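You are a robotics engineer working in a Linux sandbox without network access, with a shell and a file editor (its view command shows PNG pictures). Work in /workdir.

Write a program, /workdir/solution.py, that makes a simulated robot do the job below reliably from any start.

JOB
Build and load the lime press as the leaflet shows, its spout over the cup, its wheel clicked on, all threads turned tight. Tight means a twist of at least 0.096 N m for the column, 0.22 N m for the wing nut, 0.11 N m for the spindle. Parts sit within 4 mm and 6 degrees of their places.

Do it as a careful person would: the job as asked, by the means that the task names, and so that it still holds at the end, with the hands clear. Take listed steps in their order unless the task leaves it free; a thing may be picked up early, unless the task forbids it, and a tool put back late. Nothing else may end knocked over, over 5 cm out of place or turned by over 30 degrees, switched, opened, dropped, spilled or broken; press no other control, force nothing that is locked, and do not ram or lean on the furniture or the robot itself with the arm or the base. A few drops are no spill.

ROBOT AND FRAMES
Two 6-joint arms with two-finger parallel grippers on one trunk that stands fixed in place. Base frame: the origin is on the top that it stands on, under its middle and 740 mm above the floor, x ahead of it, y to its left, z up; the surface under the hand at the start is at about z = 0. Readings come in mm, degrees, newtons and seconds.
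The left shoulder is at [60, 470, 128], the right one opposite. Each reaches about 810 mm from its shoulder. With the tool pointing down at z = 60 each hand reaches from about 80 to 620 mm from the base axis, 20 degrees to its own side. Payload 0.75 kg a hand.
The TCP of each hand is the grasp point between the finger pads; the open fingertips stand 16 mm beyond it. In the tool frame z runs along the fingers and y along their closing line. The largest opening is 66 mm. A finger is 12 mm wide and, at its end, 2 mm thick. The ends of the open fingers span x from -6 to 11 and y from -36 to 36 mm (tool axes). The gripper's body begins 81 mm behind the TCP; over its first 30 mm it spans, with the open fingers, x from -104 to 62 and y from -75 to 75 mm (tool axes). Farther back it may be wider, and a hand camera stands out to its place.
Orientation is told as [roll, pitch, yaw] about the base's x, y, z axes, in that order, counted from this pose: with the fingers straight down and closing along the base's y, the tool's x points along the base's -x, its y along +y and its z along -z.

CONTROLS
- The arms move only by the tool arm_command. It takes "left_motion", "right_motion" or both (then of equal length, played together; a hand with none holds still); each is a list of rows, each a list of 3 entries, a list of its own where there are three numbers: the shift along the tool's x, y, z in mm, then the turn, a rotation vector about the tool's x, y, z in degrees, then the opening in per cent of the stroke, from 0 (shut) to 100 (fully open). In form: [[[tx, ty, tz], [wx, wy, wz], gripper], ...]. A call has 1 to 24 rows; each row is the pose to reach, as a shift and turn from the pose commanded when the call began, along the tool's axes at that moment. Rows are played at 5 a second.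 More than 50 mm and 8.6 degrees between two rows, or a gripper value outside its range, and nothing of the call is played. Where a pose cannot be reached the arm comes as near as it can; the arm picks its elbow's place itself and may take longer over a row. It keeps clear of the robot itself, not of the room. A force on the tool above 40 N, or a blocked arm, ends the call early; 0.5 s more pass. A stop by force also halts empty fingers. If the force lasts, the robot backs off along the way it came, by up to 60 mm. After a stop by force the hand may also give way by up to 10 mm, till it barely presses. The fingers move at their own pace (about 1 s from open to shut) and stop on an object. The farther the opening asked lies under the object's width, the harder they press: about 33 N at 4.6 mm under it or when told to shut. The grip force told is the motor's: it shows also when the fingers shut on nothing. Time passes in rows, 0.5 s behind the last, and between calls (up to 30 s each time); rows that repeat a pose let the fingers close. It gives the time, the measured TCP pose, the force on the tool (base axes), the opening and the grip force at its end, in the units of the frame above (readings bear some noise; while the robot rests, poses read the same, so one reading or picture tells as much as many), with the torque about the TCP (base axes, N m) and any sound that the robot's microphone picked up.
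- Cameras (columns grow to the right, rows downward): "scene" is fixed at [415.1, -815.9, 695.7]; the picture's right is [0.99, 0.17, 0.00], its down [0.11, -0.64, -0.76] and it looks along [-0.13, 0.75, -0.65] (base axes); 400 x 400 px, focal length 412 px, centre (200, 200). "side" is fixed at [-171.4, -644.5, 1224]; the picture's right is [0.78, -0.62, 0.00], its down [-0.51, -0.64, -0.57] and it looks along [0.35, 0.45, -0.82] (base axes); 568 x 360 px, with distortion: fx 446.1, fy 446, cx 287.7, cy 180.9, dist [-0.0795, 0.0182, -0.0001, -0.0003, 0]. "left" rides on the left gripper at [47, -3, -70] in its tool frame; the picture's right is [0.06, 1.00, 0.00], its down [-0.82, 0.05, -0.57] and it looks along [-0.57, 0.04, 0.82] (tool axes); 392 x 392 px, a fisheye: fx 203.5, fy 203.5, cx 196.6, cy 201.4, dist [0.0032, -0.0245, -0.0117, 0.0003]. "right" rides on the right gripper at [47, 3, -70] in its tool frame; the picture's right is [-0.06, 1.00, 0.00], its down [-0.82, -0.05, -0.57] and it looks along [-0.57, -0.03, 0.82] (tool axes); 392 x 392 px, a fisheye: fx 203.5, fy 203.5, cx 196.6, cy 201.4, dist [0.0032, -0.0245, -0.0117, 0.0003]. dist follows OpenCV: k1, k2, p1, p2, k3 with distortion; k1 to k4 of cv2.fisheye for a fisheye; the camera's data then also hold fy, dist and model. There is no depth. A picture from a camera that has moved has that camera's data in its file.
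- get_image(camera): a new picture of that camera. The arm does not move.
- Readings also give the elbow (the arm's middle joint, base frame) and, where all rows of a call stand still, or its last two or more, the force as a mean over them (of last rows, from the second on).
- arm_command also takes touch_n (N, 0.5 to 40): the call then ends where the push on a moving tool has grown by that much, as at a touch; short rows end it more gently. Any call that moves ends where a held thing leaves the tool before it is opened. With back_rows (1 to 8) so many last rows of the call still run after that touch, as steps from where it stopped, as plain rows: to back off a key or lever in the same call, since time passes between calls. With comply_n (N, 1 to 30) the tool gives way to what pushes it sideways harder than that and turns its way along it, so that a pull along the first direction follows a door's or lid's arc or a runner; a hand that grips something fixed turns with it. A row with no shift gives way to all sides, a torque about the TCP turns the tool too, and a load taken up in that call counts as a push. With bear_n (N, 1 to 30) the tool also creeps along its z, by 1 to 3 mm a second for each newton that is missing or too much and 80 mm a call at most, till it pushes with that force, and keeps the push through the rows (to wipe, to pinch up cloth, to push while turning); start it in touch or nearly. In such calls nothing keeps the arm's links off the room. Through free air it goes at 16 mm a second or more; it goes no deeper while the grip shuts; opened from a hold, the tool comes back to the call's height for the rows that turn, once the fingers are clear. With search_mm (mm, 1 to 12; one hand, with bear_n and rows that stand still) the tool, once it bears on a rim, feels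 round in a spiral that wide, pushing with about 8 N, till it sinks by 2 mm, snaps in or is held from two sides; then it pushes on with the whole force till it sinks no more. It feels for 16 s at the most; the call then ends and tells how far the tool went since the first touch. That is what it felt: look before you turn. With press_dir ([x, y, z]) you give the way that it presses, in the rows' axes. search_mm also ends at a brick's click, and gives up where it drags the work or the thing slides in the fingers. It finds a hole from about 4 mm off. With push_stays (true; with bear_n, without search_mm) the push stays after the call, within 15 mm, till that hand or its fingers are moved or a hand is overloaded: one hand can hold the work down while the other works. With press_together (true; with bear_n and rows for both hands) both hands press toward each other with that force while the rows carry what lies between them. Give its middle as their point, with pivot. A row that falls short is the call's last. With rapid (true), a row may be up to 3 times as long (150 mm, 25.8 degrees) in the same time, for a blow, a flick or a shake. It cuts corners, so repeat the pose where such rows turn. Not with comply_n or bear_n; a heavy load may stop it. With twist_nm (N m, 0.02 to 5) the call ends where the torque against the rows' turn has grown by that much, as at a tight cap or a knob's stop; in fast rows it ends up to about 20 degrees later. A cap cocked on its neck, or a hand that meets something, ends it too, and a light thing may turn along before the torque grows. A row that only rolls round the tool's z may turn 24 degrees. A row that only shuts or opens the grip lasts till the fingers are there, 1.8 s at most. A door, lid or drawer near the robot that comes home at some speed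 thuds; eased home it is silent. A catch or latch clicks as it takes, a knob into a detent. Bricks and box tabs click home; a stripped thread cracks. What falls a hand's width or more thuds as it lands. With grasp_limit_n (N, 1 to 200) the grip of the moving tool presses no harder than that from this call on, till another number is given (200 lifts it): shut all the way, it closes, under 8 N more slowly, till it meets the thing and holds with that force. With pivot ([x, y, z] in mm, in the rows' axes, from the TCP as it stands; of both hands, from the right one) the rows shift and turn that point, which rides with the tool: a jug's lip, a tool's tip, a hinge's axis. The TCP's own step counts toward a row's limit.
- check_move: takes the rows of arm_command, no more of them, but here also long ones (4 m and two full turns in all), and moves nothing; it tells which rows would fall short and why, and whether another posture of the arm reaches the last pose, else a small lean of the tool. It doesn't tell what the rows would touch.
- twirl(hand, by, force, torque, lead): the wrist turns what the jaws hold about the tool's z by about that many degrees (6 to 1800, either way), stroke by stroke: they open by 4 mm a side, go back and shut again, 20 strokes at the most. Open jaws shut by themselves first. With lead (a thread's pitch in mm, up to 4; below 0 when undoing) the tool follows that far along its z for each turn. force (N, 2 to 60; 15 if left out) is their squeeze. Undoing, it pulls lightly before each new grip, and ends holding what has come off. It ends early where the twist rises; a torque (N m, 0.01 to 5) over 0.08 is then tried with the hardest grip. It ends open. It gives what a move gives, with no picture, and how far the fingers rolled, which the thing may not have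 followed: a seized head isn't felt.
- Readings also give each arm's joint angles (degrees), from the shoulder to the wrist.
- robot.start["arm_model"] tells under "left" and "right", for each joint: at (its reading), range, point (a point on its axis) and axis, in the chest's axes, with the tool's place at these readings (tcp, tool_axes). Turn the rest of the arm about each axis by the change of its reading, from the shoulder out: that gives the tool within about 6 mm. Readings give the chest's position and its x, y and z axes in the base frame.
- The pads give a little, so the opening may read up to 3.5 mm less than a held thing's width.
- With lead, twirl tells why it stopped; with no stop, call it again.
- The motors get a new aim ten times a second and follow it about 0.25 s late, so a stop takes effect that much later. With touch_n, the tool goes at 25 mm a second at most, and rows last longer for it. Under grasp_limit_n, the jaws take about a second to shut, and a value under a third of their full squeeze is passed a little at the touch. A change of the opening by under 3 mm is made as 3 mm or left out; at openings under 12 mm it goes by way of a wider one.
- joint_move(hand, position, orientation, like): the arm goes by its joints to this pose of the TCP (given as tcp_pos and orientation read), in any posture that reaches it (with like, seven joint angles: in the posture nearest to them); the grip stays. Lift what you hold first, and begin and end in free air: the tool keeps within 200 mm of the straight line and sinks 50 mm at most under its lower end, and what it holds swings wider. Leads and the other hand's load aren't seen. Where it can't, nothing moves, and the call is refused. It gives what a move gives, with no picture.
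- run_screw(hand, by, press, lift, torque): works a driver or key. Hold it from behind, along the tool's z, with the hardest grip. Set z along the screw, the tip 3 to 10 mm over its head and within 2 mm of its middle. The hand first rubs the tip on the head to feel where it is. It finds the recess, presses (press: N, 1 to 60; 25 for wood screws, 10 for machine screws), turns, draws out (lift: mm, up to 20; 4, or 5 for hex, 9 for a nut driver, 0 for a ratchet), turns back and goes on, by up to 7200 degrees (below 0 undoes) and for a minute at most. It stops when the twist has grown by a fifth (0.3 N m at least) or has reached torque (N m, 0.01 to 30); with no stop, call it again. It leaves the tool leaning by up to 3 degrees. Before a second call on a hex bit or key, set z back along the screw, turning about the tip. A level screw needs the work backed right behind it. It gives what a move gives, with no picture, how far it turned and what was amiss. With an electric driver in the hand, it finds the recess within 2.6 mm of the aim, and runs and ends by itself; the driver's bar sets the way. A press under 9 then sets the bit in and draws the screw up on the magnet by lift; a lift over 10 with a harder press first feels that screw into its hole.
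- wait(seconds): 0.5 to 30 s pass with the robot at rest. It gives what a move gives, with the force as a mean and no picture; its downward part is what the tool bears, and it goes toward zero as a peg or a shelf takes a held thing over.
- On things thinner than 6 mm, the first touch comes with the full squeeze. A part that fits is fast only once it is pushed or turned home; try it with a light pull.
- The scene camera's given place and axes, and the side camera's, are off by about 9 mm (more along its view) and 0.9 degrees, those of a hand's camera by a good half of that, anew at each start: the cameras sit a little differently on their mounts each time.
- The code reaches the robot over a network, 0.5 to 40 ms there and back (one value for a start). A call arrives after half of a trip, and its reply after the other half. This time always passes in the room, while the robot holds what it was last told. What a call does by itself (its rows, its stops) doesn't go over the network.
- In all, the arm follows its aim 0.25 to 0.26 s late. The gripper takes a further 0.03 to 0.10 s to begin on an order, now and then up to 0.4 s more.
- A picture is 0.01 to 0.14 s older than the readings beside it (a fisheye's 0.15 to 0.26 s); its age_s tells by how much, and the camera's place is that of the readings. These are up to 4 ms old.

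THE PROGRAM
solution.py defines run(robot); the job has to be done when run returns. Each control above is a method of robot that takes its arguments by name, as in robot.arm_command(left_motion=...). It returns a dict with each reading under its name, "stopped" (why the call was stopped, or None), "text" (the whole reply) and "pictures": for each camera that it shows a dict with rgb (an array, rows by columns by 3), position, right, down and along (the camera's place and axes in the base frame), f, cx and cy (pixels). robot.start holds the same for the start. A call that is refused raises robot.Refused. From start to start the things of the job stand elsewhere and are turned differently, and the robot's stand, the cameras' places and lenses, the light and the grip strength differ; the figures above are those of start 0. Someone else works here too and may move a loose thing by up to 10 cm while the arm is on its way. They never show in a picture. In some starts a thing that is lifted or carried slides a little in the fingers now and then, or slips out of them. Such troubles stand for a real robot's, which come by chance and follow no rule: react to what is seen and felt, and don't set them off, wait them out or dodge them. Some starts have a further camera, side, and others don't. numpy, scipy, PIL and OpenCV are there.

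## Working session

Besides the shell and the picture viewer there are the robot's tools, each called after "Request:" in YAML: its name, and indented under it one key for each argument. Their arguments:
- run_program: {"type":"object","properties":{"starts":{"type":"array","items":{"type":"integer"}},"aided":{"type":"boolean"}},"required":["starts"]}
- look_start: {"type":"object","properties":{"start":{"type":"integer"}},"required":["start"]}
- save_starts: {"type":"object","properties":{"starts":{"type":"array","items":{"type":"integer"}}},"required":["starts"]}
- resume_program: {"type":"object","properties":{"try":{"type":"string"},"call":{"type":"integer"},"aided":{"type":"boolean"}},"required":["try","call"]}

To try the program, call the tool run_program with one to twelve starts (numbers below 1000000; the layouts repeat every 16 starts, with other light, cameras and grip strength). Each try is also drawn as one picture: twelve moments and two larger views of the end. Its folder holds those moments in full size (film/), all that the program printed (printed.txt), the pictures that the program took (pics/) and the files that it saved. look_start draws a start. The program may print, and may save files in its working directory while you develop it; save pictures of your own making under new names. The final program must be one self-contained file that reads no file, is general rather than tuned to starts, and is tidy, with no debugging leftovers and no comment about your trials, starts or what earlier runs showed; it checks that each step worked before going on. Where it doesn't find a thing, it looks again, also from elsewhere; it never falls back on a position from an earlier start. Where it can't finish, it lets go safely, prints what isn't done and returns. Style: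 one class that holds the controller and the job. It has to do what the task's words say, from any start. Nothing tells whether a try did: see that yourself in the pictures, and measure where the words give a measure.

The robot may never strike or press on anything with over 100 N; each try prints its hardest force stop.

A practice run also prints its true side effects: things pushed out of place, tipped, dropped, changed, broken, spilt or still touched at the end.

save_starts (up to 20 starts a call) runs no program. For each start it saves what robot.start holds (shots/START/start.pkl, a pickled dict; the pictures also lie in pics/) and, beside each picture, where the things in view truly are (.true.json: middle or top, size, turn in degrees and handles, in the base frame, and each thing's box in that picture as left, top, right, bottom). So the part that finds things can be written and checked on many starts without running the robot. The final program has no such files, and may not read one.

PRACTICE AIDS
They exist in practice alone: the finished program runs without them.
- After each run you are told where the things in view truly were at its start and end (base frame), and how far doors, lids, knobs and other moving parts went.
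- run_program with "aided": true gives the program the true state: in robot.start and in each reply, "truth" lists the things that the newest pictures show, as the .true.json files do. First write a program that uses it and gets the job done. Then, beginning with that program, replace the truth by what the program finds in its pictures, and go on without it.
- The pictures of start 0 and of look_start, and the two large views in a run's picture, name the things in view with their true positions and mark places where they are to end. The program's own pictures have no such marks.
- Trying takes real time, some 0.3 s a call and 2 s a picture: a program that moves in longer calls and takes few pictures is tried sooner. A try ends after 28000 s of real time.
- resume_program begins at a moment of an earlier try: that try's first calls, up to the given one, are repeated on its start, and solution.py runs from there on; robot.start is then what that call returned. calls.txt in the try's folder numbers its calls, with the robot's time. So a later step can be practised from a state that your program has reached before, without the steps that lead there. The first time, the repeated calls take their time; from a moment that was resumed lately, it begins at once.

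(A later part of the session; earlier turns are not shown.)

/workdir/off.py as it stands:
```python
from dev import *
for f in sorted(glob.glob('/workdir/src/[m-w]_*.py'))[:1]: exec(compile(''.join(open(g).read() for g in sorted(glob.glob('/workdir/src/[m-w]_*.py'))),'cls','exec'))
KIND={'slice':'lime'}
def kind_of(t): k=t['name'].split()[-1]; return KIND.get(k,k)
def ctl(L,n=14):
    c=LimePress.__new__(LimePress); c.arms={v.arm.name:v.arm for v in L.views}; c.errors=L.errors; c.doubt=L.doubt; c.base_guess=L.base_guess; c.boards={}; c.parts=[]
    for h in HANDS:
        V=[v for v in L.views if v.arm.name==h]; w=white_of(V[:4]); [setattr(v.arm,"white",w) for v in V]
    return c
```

```bash
cd /workdir && cat ex_wander.py; cat t81.py; python3 t81.py runs/039_start0 42 84 | cut -c1-170
```

```text
def experiment(c):
    arm=c.arms['right']; rec=[]
    def note(tag):
        r=c.reply; rec.append(dict(tag=tag,q=c.read_joints(arm),j=r['right_joint angles'],p=r['right_tcp_pos'],f=r['right_ft_force'],m=r['right_moment'],t=r['time'],play=arm.play.copy()))
    def raw(rows,**o): c.send(arm,rows,**o)
    c.park(c.arms['left'])
    for reach in (599,592,575,530):
        pt=np.array([379.,-10,260 if reach>540 else 250]) if reach>540 else np.array([379.,-150,250])
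        c.busy=arm
        goal=c.over(arm,pt,7,-60,reach)
        c.travel(arm,moved(goal,Z*10))
        for rep in range(2):
            c.slide(arm,c.over(arm,pt+Z*10,7,-60,reach),5); c.settle(arm,goal); note('%d settle'%reach)
            for k in range(2): c.reply=c.robot.wait(seconds=1); note('wait')
            for k in range(3): raw([np.eye(4)]); note('still')
            for w in (15,44):
                arm.opening=w; raw([np.eye(4)]); note('grip')
            for k in range(6): raw([pose(rotation=turn(Z*23))]); note('roll+23')
            for k in range(2): raw([np.eye(4)]); note('still')
            raw([pose(rotation=turn(-Z*23*(i+1))) for i in range(6)]); note('roll-138')
            raw([np.eye(4)]); note('still')
            raw([pose(rotation=turn(Z*6*(i+1))) for i in range(23)]); note('roll+138 slow')
            raw([pose(rotation=turn(-Z*6*(i+1))) for i in range(23)]); note('roll-138 slow')
            raw([np.eye(4)]); note('still')
    pickle.dump(rec,open('rec.pkl','wb')); print('ok')
from off import *
import sys
rec=pickle.load(open(sys.argv[1]+'/rec.pkl','rb')); sh=np.array([60,-470,128.])
np.set_printoptions(precision=1,suppress=True,linewidth=200,floatmode='fixed',sign=' ')
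for r in rec[int(sys.argv[2]):int(sys.argv[3])]:
    q=np.delete(r['j'],2); p=np.array(r['p'])
    if 'settle' in r['tag']: q0=q; p0=p; print(r['tag'],'j',q,'q',r['q'])
    print('  %-14s'%r['tag'],'dp',(p-p0),'dj',(q-q0)[:5],'q-j',(r['q']-q)[:5],'F',np.array(r['f']))
592 settle j [ 55.4  32.0  37.4  -0.4  91.0 -60.0] q [ 55.3  31.7  37.7  -0.3  90.8 -60.0]
  592 settle     dp [ 0.0  0.0  0.0] dj [ 0.0  0.0  0.0  0.0  0.0] q-j [-0.1 -0.3  0.3  0.1 -0.2] F [-0.7 -0.8  0.9]
  wait           dp [ 0.1  0.0 -0.3] dj [-0.1  0.0  0.0  0.0  0.0] q-j [ 0.1 -0.2  0.3  0.0 -0.2] F [ 0.0 -0.6 -0.5]
  wait           dp [ 0.3 -0.1 -0.6] dj [-0.1  0.0  0.0  0.0  0.0] q-j [ 0.0 -0.3  0.4 -0.0 -0.2] F [-0.4 -1.0  0.3]
  still          dp [ 0.4 -0.2 -0.7] dj [-0.1  0.0  0.0  0.0  0.0] q-j [ 0.0 -0.2  0.2  0.1 -0.1] F [-0.9 -1.2  0.5]
  still          dp [ 0.4 -0.2 -0.8] dj [-0.1  0.0  0.0  0.0  0.0] q-j [ 0.0 -0.2  0.3  0.1 -0.1] F [ 0.3 -1.2 -0.5]
  still          dp [ 0.4 -0.2 -0.9] dj [-0.1  0.0  0.0  0.0  0.0] q-j [ 0.0 -0.2  0.3  0.1 -0.1] F [-0.6 -0.6  0.5]
  grip           dp [ 0.2 -0.2 -1.1] dj [-0.1  0.0  0.0  0.1  0.0] q-j [-0.0 -0.2  0.4  0.1 -0.1] F [-1.6 -1.4  0.0]
  grip           dp [ 0.3  0.6 -4.5] dj [-0.1 -0.1  0.8  0.1 -0.6] q-j [ 0.0 -0.1  0.3  0.0 -0.1] F [ 1.7  3.0  1.7]
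  roll+23        dp [-0.5 -1.0 -3.9] dj [-0.1  0.0  0.6  0.1  0.1] q-j [ 0.0 -0.3  0.5 -0.0 -0.3] F [-0.8 -1.5  0.0]
  roll+23        dp [-0.1 -0.5 -3.7] dj [-0.1  0.0  0.5  0.1 -0.1] q-j [ 0.0 -0.2  0.3 -0.0 -0.1] F [-2.4 -2.9 -0.3]
  roll+23        dp [-0.6 -1.0 -3.5] dj [-0.1  0.1  0.3  0.2  0.3] q-j [ 0.0 -0.2  0.3 -0.1 -0.1] F [-2.5 -5.1 -3.2]
  roll+23        dp [-0.1  0.3 -3.4] dj [-0.1  0.0  0.4  0.2 -0.2] q-j [ 0.0 -0.2  0.4  0.0 -0.2] F [-0.3  0.0  1.0]
  roll+23        dp [-0.2 -0.1 -3.6] dj [-0.1  0.0  0.4  0.2 -0.1] q-j [ 0.0 -0.2  0.4 -0.1 -0.2] F [ 0.5  1.2  0.5]
  roll+23        dp [ 0.3  0.6 -6.5] dj [-0.1 -0.1  1.2  0.2 -0.8] q-j [ 0.0 -0.3  0.5 -0.0 -0.3] F [ 2.7  3.8  3.1]
  still          dp [ 0.0 -0.3 -6.8] dj [-0.1  0.0  1.0  0.2 -0.4] q-j [ 0.0 -0.2  0.3 -0.1 -0.1] F [-1.7 -2.5 -2.6]
  still          dp [ 0.0 -0.3 -6.7] dj [-0.1  0.0  1.0  0.2 -0.4] q-j [ 0.0 -0.2  0.3 -0.1 -0.1] F [-1.6 -2.5 -2.0]
  roll-138       dp [-0.1 -0.5 -6.0] dj [-0.1  0.0  0.8  0.1 -0.2] q-j [ 0.0 -0.1  0.3  0.0 -0.1] F [-1.4 -2.4 -1.8]
  still          dp [ 0.0 -0.5 -5.9] dj [-0.1  0.0  0.8  0.1 -0.2] q-j [-0.0 -0.1  0.3  0.0 -0.1] F [-2.9 -2.3 -1.5]
  roll+138 slow  dp [-0.2 -1.0 -5.8] dj [-0.1  0.1  0.7  0.2  0.0] q-j [-0.0 -0.3  0.3 -0.1 -0.1] F [-2.0 -3.8 -3.1]
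  roll-138 slow  dp [ 0.6 -0.6 -4.7] dj [-0.1  0.0  0.7  0.0 -0.3] q-j [-0.1 -0.3  0.4  0.1 -0.2] F [ 1.1  2.9  2.3]
  still          dp [ 0.7 -0.3 -4.7] dj [-0.1  0.0  0.7  0.0 -0.4] q-j [-0.0 -0.3  0.4  0.1 -0.2] F [ 2.3  2.7  2.4]
592 settle j [ 55.2  32.0  37.3  -0.1  91.1 -60.1] q [ 55.2  31.8  37.7  -0.1  90.9 -60.0]
  592 settle     dp [ 0.0  0.0  0.0] dj [ 0.0  0.0  0.0  0.0  0.0] q-j [ 0.0 -0.2  0.4  0.0 -0.2] F [ 3.2  5.2  2.4]
  wait           dp [-0.1 -0.1  0.0] dj [ 0.0  0.0  0.1  0.0  0.0] q-j [ 0.0 -0.3  0.4  0.0 -0.2] F [ 2.5  5.2  2.5]
  wait           dp [-0.1 -0.2  0.0] dj [ 0.0 -0.1  0.1  0.0  0.0] q-j [ 0.0 -0.2  0.5  0.0 -0.2] F [ 3.0  4.7  2.7]
  still          dp [-0.1 -0.2  0.0] dj [ 0.0 -0.1  0.1  0.0  0.0] q-j [ 0.0 -0.2  0.5  0.0 -0.2] F [ 2.6  4.7  2.1]
  still          dp [-0.2 -0.2  0.0] dj [ 0.0 -0.1  0.2  0.0  0.0] q-j [ 0.0 -0.3  0.4  0.0 -0.3] F [ 2.8  4.5  2.6]
  still          dp [-0.2 -0.3  0.0] dj [ 0.0 -0.1  0.2  0.0 -0.1] q-j [ 0.0 -0.3  0.4  0.0 -0.2] F [ 3.7  4.1  1.8]
  grip           dp [-0.1  0.0 -1.8] dj [ 0.0 -0.1  0.6  0.0 -0.4] q-j [ 0.0 -0.4  0.5  0.0 -0.2] F [ 2.7  3.9  1.1]
  grip           dp [-0.1 -0.1 -1.6] dj [ 0.0 -0.1  0.5  0.0 -0.3] q-j [ 0.0 -0.4  0.6  0.0 -0.3] F [ 0.9  2.1 -0.5]
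  roll+23        dp [-1.3 -1.5 -0.5] dj [ 0.0 -0.1  0.1  0.1  0.4] q-j [-0.0 -0.3  0.7  0.1 -0.3] F [-0.9 -2.2 -2.0]
  roll+23        dp [-1.4 -0.9  0.4] dj [ 0.0 -0.1  0.0  0.2  0.4] q-j [ 0.0 -0.3  0.5  0.0 -0.3] F [ 0.1  1.3  0.1]
  roll+23        dp [-1.0 -1.2  0.5] dj [ 0.0 -0.1  0.0  0.1  0.4] q-j [ 0.0 -0.3  0.6 -0.0 -0.3] F [ 1.4  1.6  0.7]
  roll+23        dp [-0.9 -0.2  0.8] dj [ 0.0 -0.1  0.1  0.1  0.0] q-j [ 0.1 -0.4  0.5 -0.0 -0.3] F [ 1.4  2.7  1.2]
  roll+23        dp [-0.8 -0.1 -1.0] dj [ 0.0 -0.1  0.4  0.2 -0.1] q-j [ 0.0 -0.4  0.6 -0.1 -0.3] F [-0.1 -0.7 -1.5]
  roll+23        dp [-1.1  0.0 -0.6] dj [ 0.0 -0.1  0.2  0.3  0.0] q-j [ 0.0 -0.2  0.3 -0.1 -0.1] F [-0.7 -1.4 -1.7]
  still          dp [-1.9 -1.0  1.2] dj [ 0.0 -0.1 -0.1  0.3  0.5] q-j [ 0.1 -0.3  0.4 -0.1 -0.2] F [-1.7 -2.2 -1.2]
  still          dp [-1.9 -1.0  1.3] dj [ 0.0 -0.1 -0.2  0.3  0.5] q-j [ 0.1 -0.3  0.5 -0.1 -0.1] F [-1.8 -1.6 -2.3]
  roll-138       dp [-1.1 -0.3  1.8] dj [ 0.0 -0.1 -0.2  0.2  0.2] q-j [ 0.0 -0.2  0.4 -0.0 -0.1] F [-1.0 -0.8 -1.2]
  still          dp [-1.2 -0.6  1.8] dj [ 0.0 -0.1 -0.2  0.2  0.3] q-j [ 0.0 -0.3  0.5 -0.0 -0.2] F [-0.8 -2.1 -1.9]
  roll+138 slow  dp [-1.3  0.3  0.9] dj [ 0.0 -0.2  0.2  0.4 -0.1] q-j [ 0.1 -0.2  0.4 -0.1 -0.1] F [ 2.1  4.0  2.9]
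  roll-138 slow  dp [-0.5 -0.7  0.7] dj [ 0.0 -0.2  0.3  0.1  0.0] q-j [-0.0 -0.2  0.3  0.0 -0.1] F [ 0.5 -0.1 -0.8]
  still          dp [-0.4 -0.8  0.8] dj [ 0.0 -0.2  0.2  0.0  0.0] q-j [-0.0 -0.2  0.3  0.1 -0.1] F [ 0.3  1.0 -0.1]
```

```bash
cd /workdir && ls && ls src && wc src/* && cat build.sh && cp -r src src_037 2>/dev/null
```

```text
__pycache__
build.sh
cal1.pkl
dev.py
dims.py
dims2.py
e1.py
e2.py
e3.py
e4.py
ed.py
ex.py
ex_drop.py
ex_full.py
ex_jump.py
ex_stress.py
ex_up.py
ex_wander.py
exh.py
exlib.py
fit0.py
kin.py
lint.py
mock.py
mock2.py
mon.sh
nuis.pkl
o1.txt
o2.txt
off.py
pics
runs
shots
show.py
solution.py
src
src_030
src_031
src_033
src_034
src_035
src_036
start0
t1.py
t10.py
t11.py
t12.py
t13.py
t14.py
t15.py
t16.py
t17.py
t18.py
t19.py
t2.py
t20.py
t21.py
t22.py
t23.py
t24.py
t25.py
t26.py
t27.py
t3.py
t30.py
t31.py
t31f.py
t32.py
t33.py
t34.py
t35.py
t4.py
t40.py
t41.py
t42.py
t5.py
t50.py
t51.py
t52.py
t53.py
t54.py
t5b.py
t6.py
t60.py
t61.py
t62.py
t63.py
t64.py
t65.py
t66.py
t67.py
t7.py
t70.py
t71.py
t72.py
t73.py
t74.py
t75.py
t76.py
t77.py
t78.py
t79.py
t8.py
t80.py
t81.py
t82.py
t83.py
t84.py
t9.py
truthlib.py
v
vis.py
a_geom.py
b_vision.py
c_parts.py
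d_search.py
m_motion.py
n_sight.py
o_stock.py
p_hand.py
q_set.py
r_turn.py
s_job.py
x_dbg.py
z_run.py
   149    694   5140 src/a_geom.py
   258   1619  12348 src/b_vision.py
   216   1797  13181 src/c_parts.py
   499   3756  29012 src/d_search.py
   264   1622  13904 src/m_motion.py
   134    719   6708 src/n_sight.py
    49    369   3261 src/o_stock.py
   469   3433  29080 src/p_hand.py
   297   1946  16506 src/q_set.py
   192   1177  10672 src/r_turn.py
   111    608   5844 src/s_job.py
    63    334   4204 src/x_dbg.py
     4      3     47 src/z_run.py
  2705  18077 149907 total
#!/bin/bash
# build.sh [experiment file [try:call ...]]; without arguments: the final program (debug lines stripped)
cd /workdir; if [ -n "$1" ]; then cat src/[a-w]_*.py src/x_dbg.py $1 > solution.py; else cat src/[a-w]_*.py src/z_*.py | grep -v '^ *DEBUG\b' > solution.py; fi
for a in "${@:2}"; do python3 -c "
import pickle,base64
t,n='$a'.split(':'); n=int(n); T=float([l for l in open('runs/%s/calls.txt'%t) if l.split()[:1]==[str(n)]][0].split()[1])
print('RESUME.append((%r,%d,%r))'%(T,n,base64.b64encode(pickle.load(open('runs/%s/states.pkl'%t,'rb'))[n])))" >> solution.py; done
python3 -m py_compile solution.py
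```

```bash
cd /workdir && cat src/a_geom.py src/c_parts.py
```

```text
"""Builds and loads the lime press with two arms, guided by the hand cameras."""
import contextlib
import itertools
from types import SimpleNamespace as Data

import cv2
import numpy as np
from scipy.spatial import ConvexHull

HANDS = ("left", "right")
OPEN = 66.0
DEBUG = True
X, Y, Z = np.eye(3)


# ---------------------------------------------------------------- poses (4 x 4, mm, degrees)

def unit(v):
    v = np.asarray(v, float)
    return v / (np.linalg.norm(v, axis=-1, keepdims=True) + 1e-12)


def norm(v):
    return float(np.linalg.norm(v))


def turn(vector):
    return cv2.Rodrigues(np.radians(np.asarray(vector, float)))[0]


def turn_vector(rotation):
    return np.degrees(cv2.Rodrigues(np.ascontiguousarray(rotation))[0].ravel())


def turn_onto(a, b):
    """The shortest turn that takes direction a to direction b."""
    axis = np.cross(a, b)
    return turn(unit(axis) * np.degrees(np.arctan2(norm(axis), np.dot(a, b))))


def angle(a, b):
    return float(np.degrees(np.arctan2(norm(np.cross(a, b)), np.dot(a, b))))


def heading(v):
    return float(np.degrees(np.arctan2(v[1], v[0])))


def wrap(degrees, period=360):
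    return (degrees + period / 2) % period - period / 2


def pose(position=(0, 0, 0), rotation=np.eye(3)):
    result = np.eye(4)
    result[:3, :3], result[:3, 3] = rotation, position
    return result


def inverse(frame):
    return pose(-frame[:3, :3].T @ frame[:3, 3], frame[:3, :3].T)


def place(frame, points):
    return np.asarray(points, float) @ frame[:3, :3].T + frame[:3, 3]


def moved(frame, shift):
    return pose(frame[:3, 3] + shift, frame[:3, :3])


def nudged(frame, step):
    """The frame shifted by step[:3] and turned about its origin by step[3:], in outer axes."""
    return pose(frame[:3, 3] + step[:3], turn(step[3:]) @ frame[:3, :3])


def difference(frame, other):
    """The step that nudges other onto frame."""
    return np.r_[frame[:3, 3] - other[:3, 3], turn_vector(frame[:3, :3] @ other[:3, :3].T)]


def swung(frame, centre, vector):
    rotation = turn(vector)
    return pose(centre + rotation @ (frame[:3, 3] - centre), rotation @ frame[:3, :3])


DOWN = np.diag([-1.0, 1.0, -1.0])


def tool_axes(yaw, lean=0.0):
    """Fingers down and closing level; a positive lean points them forward, away from the camera."""
    return turn(Z * yaw) @ turn(-Y * lean) @ DOWN


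# ---------------------------------------------------------------- the arms

UPPER_ARM, FOREARM, HAND_LENGTH = np.array([60.0, 0.0, 300.0]), 300.3, 199.8
WRIST_TO_TOOL = np.array([[0.0, 0.0, 1.0], [0.0, 1.0, 0.0], [-1.0, 0.0, 0.0]])
JOINT_PLAY = np.array([0.27, 0.55, 0.52, 0.2, 0.22, 0.36])
RESTING_PLAY = np.array([0, 0.12, 0.05, 0, 0, 0])
JOINT_LIMITS = np.array([[-170, -98, 24, -120, 18, -168], [170, 66, 172, 120, 121, 168]])


def arm_frames(shoulder, q):
    """Elbow, wrist, joint axes and tool pose for six joint angles (counted as on the right arm)."""
    waist = turn(Z * q[0])
    upper = waist @ turn(Y * q[1])
    fore = upper @ turn(Y * (q[2] - 90))
    rolled = fore @ turn(X * q[3])
    hand = rolled @ turn(Y * q[4])
    elbow = shoulder + upper @ UPPER_ARM
    wrist = elbow + fore[:, 0] * FOREARM
    axes = np.array([Z, waist[:, 1], waist[:, 1], fore[:, 0], rolled[:, 1], hand[:, 0]])
    return elbow, wrist, axes, pose(wrist + hand[:, 0] * HAND_LENGTH, hand @ turn(X * q[5]) @ WRIST_TO_TOOL)


def forward(shoulder, q):
    return arm_frames(shoulder, q)[3]


def joints_for(shoulder, tool):
    """Joint angles for a tool pose; beyond the reach the arm comes out straight."""
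    wrist = tool[:3, 3] - HAND_LENGTH * tool[:3, 2] - shoulder
    upper, bend = norm(UPPER_ARM), np.degrees(np.arctan2(UPPER_ARM[0], UPPER_ARM[2]))
    span = np.clip(norm(wrist), 20, upper + FOREARM - 1e-6)
    at_shoulder = np.degrees(np.arccos((upper ** 2 + span ** 2 - FOREARM ** 2) / (2 * upper * span)))
    at_elbow = np.degrees(np.arccos((upper ** 2 + FOREARM ** 2 - span ** 2) / (2 * upper * FOREARM)))
    q = [heading(wrist), angle(wrist, Z) - at_shoulder - bend, 180 - at_elbow + bend]
    m = (turn(Z * q[0]) @ turn(Y * (q[1] + q[2] - 90))).T @ tool[:3, :3] @ WRIST_TO_TOOL.T
    hand = [np.arctan2(m[1, 0], -m[2, 0]), np.arccos(np.clip(m[0, 0], -1, 1)), np.arctan2(m[0, 1], m[0, 2])]
    return np.r_[q, np.degrees(hand)]


def reach_to_spare(shoulder, tool):
    """How far a pose is from the end of the arm's reach (mm) or of a joint's range (degrees)."""
    q = joints_for(shoulder, tool)
    stretch = 603 - norm(tool[:3, 3] - HAND_LENGTH * tool[:3, 2] - shoulder)
    return min(stretch, np.delete(q - JOINT_LIMITS[0], 2).min(), (JOINT_LIMITS[1] - q).min())


def sag(shoulder, q):
    """How far the command has to lead each joint to carry the arm's own weight."""
    elbow, wrist, axes, tool = arm_frames(shoulder, q)
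    hand = place(tool, [-10, 0, -110])

    def lever(joint, pivot, mass):
        return axes[joint] @ np.cross(mass - pivot, -Z) / 300

    return -np.array([0, 0.2 * lever(1, shoulder, elbow) + 0.42 * lever(1, shoulder, hand),
                      0.52 * lever(2, elbow, hand), lever(3, wrist, hand), 0.75 * lever(4, wrist, hand), 0])


# ---------------------------------------------------------------- the parts (origin under the middle)

def shape(*solids, rims=(), hollow=None, cue=None, mark=None, faint=False, period=0, lies=(), tips=(), rests=()):
    """hollow: radius, floor and top of a well. cue: the material that shows on the solid mark (or on all).

    faint: on the bare table it has the table's colour. period: the turn about z after which it looks the same, 0 if round.
    lies: the tilts at which it rests when toppled. tips: from how far over it still falls upright, and onto its side.
    rests: for bright steel, the tilts and heights of its middle at which it can lie on the table and the boards.
    """
    height, solids[0].hollow = max(body.high[2] for body in solids), hollow
    return Data(solids=solids, rims=rims, hollow=hollow, cue=cue, marks=[mark] if mark else solids, faint=faint,
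                period=period, lies=lies, tips=tips, rests=rests, height=height, middle=Z * height / 2,
                gleams=cue == "steel" and bool(lies))


def wing(side):
    rim = ((7.5, 1), (13.3, 3.2), (19.5, 11.5), (18.6, 17.8), (15.2, 20.6), (10.5, 18), (7.3, 10))
    return solid([[side * x, y, z] for x, z in rim for y in (-1.6, 1.6)])


PLATE_TOP, RING_AT, PRESS_AT, STUD_SPAN, STUD_TOP = 18.0, -45.1, 22.9, 70.0, 34.0
LIME_ROOM, SURELY_IN = 4.6, 5.2
PEDESTAL = cylinder(30, PLATE_TOP, 60, (PRESS_AT, 0))
STUDS = [cylinder(3.7, PLATE_TOP, STUD_TOP, (PRESS_AT, side * STUD_SPAN)) for side in (1, -1)]
PLATE = box((-76.6, 76.6), (-99.1, 99.1), (10.6, PLATE_TOP))
BASE = shape(box((-78, 78), (-100, 100), (0, PLATE_TOP)), PEDESTAL, cylinder(27, PLATE_TOP, 25, (RING_AT, 0)), *STUDS)
LEAFLET = shape(solid([[x, y, z] for x, z in ((182, 0), (332, 260), (420, 0), (420, 260)) for y in (-232, 228)]))
TRAY = shape(box((-135, 135), (-120, 120), (0, 10)), box((81.6, 120.4), (-79.4, -40.6), (10, 41)),
             *(box((8, 52), (y - 4, y + 4), (10, 22)) for y in (-45, 45)),
             *(cylinder(4, 10, 25, (x, 88)) for x in (-95, -35)))
TABLE = box((-900, 900), (-900, 900), (-50, 0))
MAST = [cylinder(62, 0, 10), cylinder(60, 10, 45), cylinder(28, 45, 700)]
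COLUMN_PLACES = np.array([[100.0, 85.0, 10.0], [100.0, 25.0, 10.0]])
FULL_TRAY = shape(*TRAY.solids, box((16, 46), (-88, 88), (22, 34)), *(cylinder(9.6, 10, 148.5, at[:2]) for at in COLUMN_PLACES),
                  cue="tray", mark=TRAY.solids[0])
BOARD = shape(box((-135, 135), (-120, 120), (0, 10)), cue="white")

SHAPES = {
    "cup": shape(cylinder(21.9, 0, 36), rims=[circle(21.9, 36), circle(18.9, 36), circle(21.9, 0)], cue="blue",
                 mark=cylinder(21, 20, 36), lies=(90, 180), tips=(28, 28)),
    "pan": shape(cylinder(41.9, 8.3, 27), cylinder(33, 0, 8.3), box((38, 59.5), (-6.2, 6.2), (11, 18.6)),
                 rims=[circle(41.5, 27)], hollow=(41.1, 11.2, 27), cue="grey", period=360),
    "disc": shape(cylinder(25.3, 1.5, 8), rims=[circle(4.6, 8)], cue="black"),
    "basket": shape(cylinder(29.2, 0, 62), rims=[circle(28.8, 62), circle(28.8, 0)], hollow=(27.6, 0, 62), cue="grey",
                    mark=cylinder(29, 45, 62), faint=True, lies=(90,), tips=(22,)),
    "lime": shape(cylinder(22.6, 0, 12), rims=[circle(20.7, 12)], cue="green"),
    "plunger": shape(cylinder(25.3, 0.5, 10), cylinder(8.7, 10, 56), rims=[circle(8.7, 56), circle(25.3, 0.5)],
                     cue="wood", mark=cylinder(25, 6, 14), faint=True, lies=(110,), tips=(34,)),
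    "column": shape(cylinder(9.6, 0, 138.5), cylinder(3.9, 138.5, 167), rims=[circle(9.6, 138.5)], cue="steel",
                    mark=cylinder(9.6, 136, 144), faint=True, lies=(90,)),
    "crossbar": shape(box((-88, 88), (-15, 15), (0, 12)), cylinder(11.9, 12, 18), cue="red", period=180,
                      rims=[circle(6.7, 18), *(circle(4.4, 12, (x, 0)) for x in (-STUD_SPAN, STUD_SPAN))]),
    "washer": shape(cylinder(11, 0, 3), rims=[circle(4.85, 3)], cue="steel"),
    "nut": shape(cylinder(7.8, 0, 9.6), wing(1), wing(-1), cue="brass", period=180, lies=(90, 119), tips=(40,)),
    "spindle": shape(cylinder(5.8, 0, 50), cylinder(14, 50, 66), cylinder(5.6, 66, 78), cue="steel", lies=(81,),
                     rests=((81, 12), (81, 22), (69, 19), (93.5, 15.3))),
    "wheel": shape(solid(circle(28, 0), circle(28, 17), circle(26.3, 20), circle(22, 22)), cue="black",
                   lies=(90, 180), tips=(58, 8)),
}
SPOUT, SPOUT_AT = shape(box((-7, 10.5), (-6.2, 6.2), (0, 7.6))), pose([49, 0, 11])
TOP_RIMS = {"washer": ((11, 3),), "nut": ((7.8, 9.6), (4.2, 9.6)), "spindle": ((14, 66), (5.6, 78))}


def crossbar_with(fitted):
    """The crossbar on the columns' studs, with the round bodies of parts on it, each given as kind and place."""
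    studs = [(side * STUD_SPAN, 0) for side in (1, -1)]
    solids = [*SHAPES["crossbar"].solids, *(cylinder(3.9, 12, 28.5, at) for at in studs)]
    rims = [circle(6.7, 18), circle(11.9, 18), *(circle(3.6, 28.5, at) for at in studs),
            np.array([[-88.0, -15, 12], [88, -15, 12], [88, 15, 12], [-88, 15, 12]])]
    for kind, at in fitted:
        solids += [solid(body.corners + at) for body in SHAPES[kind].solids[:1 if kind == "nut" else None]]
        rims += [circle(radius, z) + at for radius, z in TOP_RIMS[kind]]
    return shape(*solids, rims=rims)


PAD = np.array([3.0, 0.0, 16.5])
# How far those parts that are prone to it may slide (mm) and swivel (degrees) between the pads.
SWIVELS = {"column": (9, 35), "washer": (3, 75)}
ANY_SPIN, LEANS = range(0, 360, 15), (0, 10, -10, 20, -20, 30, -30, 38, 46)


def grips(point, width, depth, squeeze=200, spins=ANY_SPIN, leans=LEANS, gap=16, cost=0, side=0, low=False):
    """Tool poses in a part's axes that hold it at a point, with the fingertips reaching depth beyond it.

    With a side of 90 or -90 the fingers close along the part's own axis. A low grip needs the tips on the floor.
    """
    return [Data(tool=pose(point - axes @ (PAD - Z * depth), axes), point=point, lean=lean, width=width, squeeze=squeeze,
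                 depth=depth, low=low, side=side, opening=min(OPEN, width + gap), cost=cost + 0.25 * abs(lean))
            for spin in spins for lean in leans for axes in [turn(X * side) @ tool_axes(spin, lean)]]


def narrowed(usual):
    """The same grips for a cramped place, with the fingers opened no more than they must."""
    return [Data(**{**vars(grip), "opening": min(grip.opening, grip.width + 7)}) for grip in usual]


GRIPS = {
    "cup": (grips(Z * 27, 43.8, 11, squeeze=9)
            + grips(Z * 18, 43.8, 8, squeeze=9, leans=(56, 68, 135, 146, -56, -68, -135, -146), cost=30)),
    "pan": [grip for at in range(50, 320, 20)
            for grip in grips(turn(Z * at) @ [41.2, 0, 22], 1.6, 6, spins=(at + 90, at - 90), leans=LEANS[:7], gap=20)],
    "spout": grips(np.array([54.5, 0, 15]), 12.4, 5, squeeze=6, spins=(0, 180), leans=range(-45, 46, 15), gap=20),
    "disc": grips(Z * 5.5, 50.6, 4, gap=12, leans=LEANS[:8]),
    "basket": grips(Z * 50, 58.4, 11, squeeze=20) + grips(Z * 35, 58.4, 9, squeeze=20, leans=(54, 66, -54, -66), cost=30),
    "lime": grips(Z * 9, 45.2, 4, squeeze=5, leans=LEANS[:8]),
    "plunger": grips(Z * 49, 17.4, 8) + grips(Z * 34, 17.4, 6, leans=(68, 78, 88, -68, -78, -88), cost=30),
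    "column": (grips(Z * 126, 19.2, 13, leans=LEANS + (56, 64, 75, -48, -56, -64))
               + [grip for at in (108, 88) for grip in grips(Z * at, 19.2, 7, leans=(46, 56, 64, 75), gap=12, cost=30)]
               + [grip for at in (72, 45) for grip in grips(Z * at, 19.2, 7, leans=(70, 90, 110, -90), gap=12, cost=110 - at)]),
    "crossbar": grips(Z * 6.5, 30, 6, spins=(0, 180)),
    "washer": grips(Z * 1.5, 22, 3.5, low=True),
    "nut": (grips(Z * 5.5, 15.6, 4, spins=(0, 180))
            + grips(Z * 13, 39, 4.5, spins=(90, 270), leans=LEANS + (56,), gap=12)
            + grips(Z * 13, 39, 4.5, spins=(90, 270), leans=(75, 90, -75, -90), gap=12, cost=40)
            + [grip for side in (90, -90)
               for grip in grips(Z * 4.8, 9.6, -1, spins=(0, 180), leans=range(-45, 46, 15), gap=12, side=side)]),
    "spindle": (grips(Z * 58, 28, 8, leans=LEANS + (48, 56, -48, -56, -64)) + grips(Z * 58, 28, 8, leans=(64, 75), cost=15)
                + grips(Z * 38, 11.6, 4, leans=(64, 75, 90), gap=12, cost=40)),
    "wheel": grips(Z * 12, 56, 8) + grips(Z * 10, 56, 7, leans=(60, 75, 135, 146, -60, -75, -135, -146), cost=30),
}


def base_edges(eye):
    """The edges at which the base's red falls off: round the plate, at the ring and at the studs."""
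    plate = line_edges(hull(PLATE.corners, eye), PLATE.centre, eye, spacing=0.018)
    pieces = [plate[(np.abs(plate[:, 0, 0]) < 68) | (np.abs(plate[:, 0, 1]) < 90)]]
    out = circle(1, 0)
    along, near = np.cross(Z, out), out @ (eye - X * RING_AT) > 25
    for radius, side in ((24.0, -1), (26.7, 1)):
        points = X * RING_AT + out * radius + Z * (PLATE_TOP + 7.3 * (near == (side < 0)))[:, None]
        pieces.append(np.stack([points, points + 0.3 * along, points + 0.3 * side * out], 1))
    for stud in STUDS:
        edges = line_edges(hull(stud.corners, eye), stud.centre, eye)
        pieces.append(np.stack([edges[:, 0], edges[:, 1], 2 * edges[:, 0] - edges[:, 2]], 1))
    edges = np.vstack(pieces)
    return edges[~hidden(edges[:, 0], eye, PEDESTAL)]


# ---------------------------------------------------------------- room that the hand needs

def lattice(xs, ys, zs, spacing=16):
    axes = [np.linspace(low, high, int((high - low) / spacing) + 2) for low, high in (xs, ys, zs)]
    points = np.array(list(itertools.product(*axes)))
    return points[((points == points.min(0)) | (points == points.max(0))).any(1)]


HAND_POINTS = np.vstack([lattice((-42, 24), (-76, 76), (-110, -76)), lattice((-104, -42), (-24, 24), (-145, -84)),
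                         lattice((30, 62), (-12, 12), (-96, -70)), lattice((-30, 30), (-30, 30), (-200, -125), 25)])
FINGER_POINTS = np.vstack([lattice((back, front), (0, thick), (z, z + 0.01), 10)[::2] for z, back, front, thick in (
    (16.5, -1, 9, 2), (8, -4, 10, 4), (0, -7, 11, 7), (-12, -14, 12, 11), (-25, -22, 14, 14), (-40, -31, 17, 17),
    (-56, -40, 20, 19))])


def finger_points(width):
    right = FINGER_POINTS + Y * width / 2
    return np.vstack([right, right * [1, -1, 1]])


def surface_points(solids):
    points = []
    for body in solids:
        corners = body.corners[::max(1, len(body.corners) // 20)]
        for edge in ConvexHull(corners).simplices[:, :2]:
            a, b = corners[edge]
            points.append(np.linspace(a, b, int(norm(a - b) / 14) + 2))
    return np.unique(np.round(np.vstack(points), 1), axis=0)


def distance_to(obstacles, points):
    """The least distance of the points from any of these (frame, solids), at most 60 mm."""
    least = 60.0
    for frame, solids in obstacles:
        local = (points - frame[:3, 3]) @ frame[:3, :3]
        for body in solids:
            near = local[((local > body.low - least) & (local < body.high + least)).all(1)]
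            if len(near):
                gaps = (near @ body.faces[:, :3].T + body.faces[:, 3]).max(1)
                if body.hollow:
                    radius, floor, _ = body.hollow
                    gaps = np.maximum(gaps, np.minimum(radius - np.hypot(*near[:, :2].T), near[:, 2] - floor))
                least = min(least, gaps.min())
            if least < 0:
                return least
    return least


def distance_to_link(points, a, b):
    along = np.clip((points - a) @ (b - a) / norm(b - a) ** 2, 0, 1)
    return np.linalg.norm(points - a - along[:, None] * (b - a), axis=1).min()


def site(position, entry, step=2.0, release=0.0, yaw=0, sink=3.5, push=9.0, on=None, high=False, play=0.0,
         slack=(3.5, 4, 4, 5, 4)):
    """A seat in the base's axes, entered at the height entry; the hand lets go at the height release.

    The hand aims up to push past the entry. The load is in when it has sunk by sink under the rim; else it is tried a step aside.
    on: the loose part that it lies in. high: it is on the crossbar. play: how far a part can lie off its middle.
    slack: how far a part may be seen aside, above, below, tilted and turned, and still count as seated.
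    """
    return Data(at=pose(position, turn(Z * yaw)), entry=entry, step=step, release=release, sink=sink, push=push, on=on,
                play=play, slack=np.array(slack, float), high=high)


# How a threaded part is held (height on it, depth of the fingertips, shift along the pads, width, the widths that
# tell a good hold, opening, squeeze, the arm's longest stretch), its pitch, the rise of torque that tells the end of
# its thread and the torque, over the wrist's friction, that is tight.
THREADS = {
    "column": Data(height=126, depth=13, shift=0, width=19.2, held=(17, 21), opening=31, squeeze=16, reach=599,
                   pitch=1.25, notice=0.06, tight=0.12),
    "nut": Data(height=6, depth=7, shift=1.5, width=15.6, held=(13.8, 16.2), opening=44, squeeze=200, reach=592,
                pitch=1.25, notice=0.07, tight=0.31),
    "spindle": Data(height=58, depth=8, shift=0, width=28, held=(25.5, 31.5), opening=44, squeeze=14, reach=599,
                    pitch=5, notice=0.08, tight=0.19),
}
```

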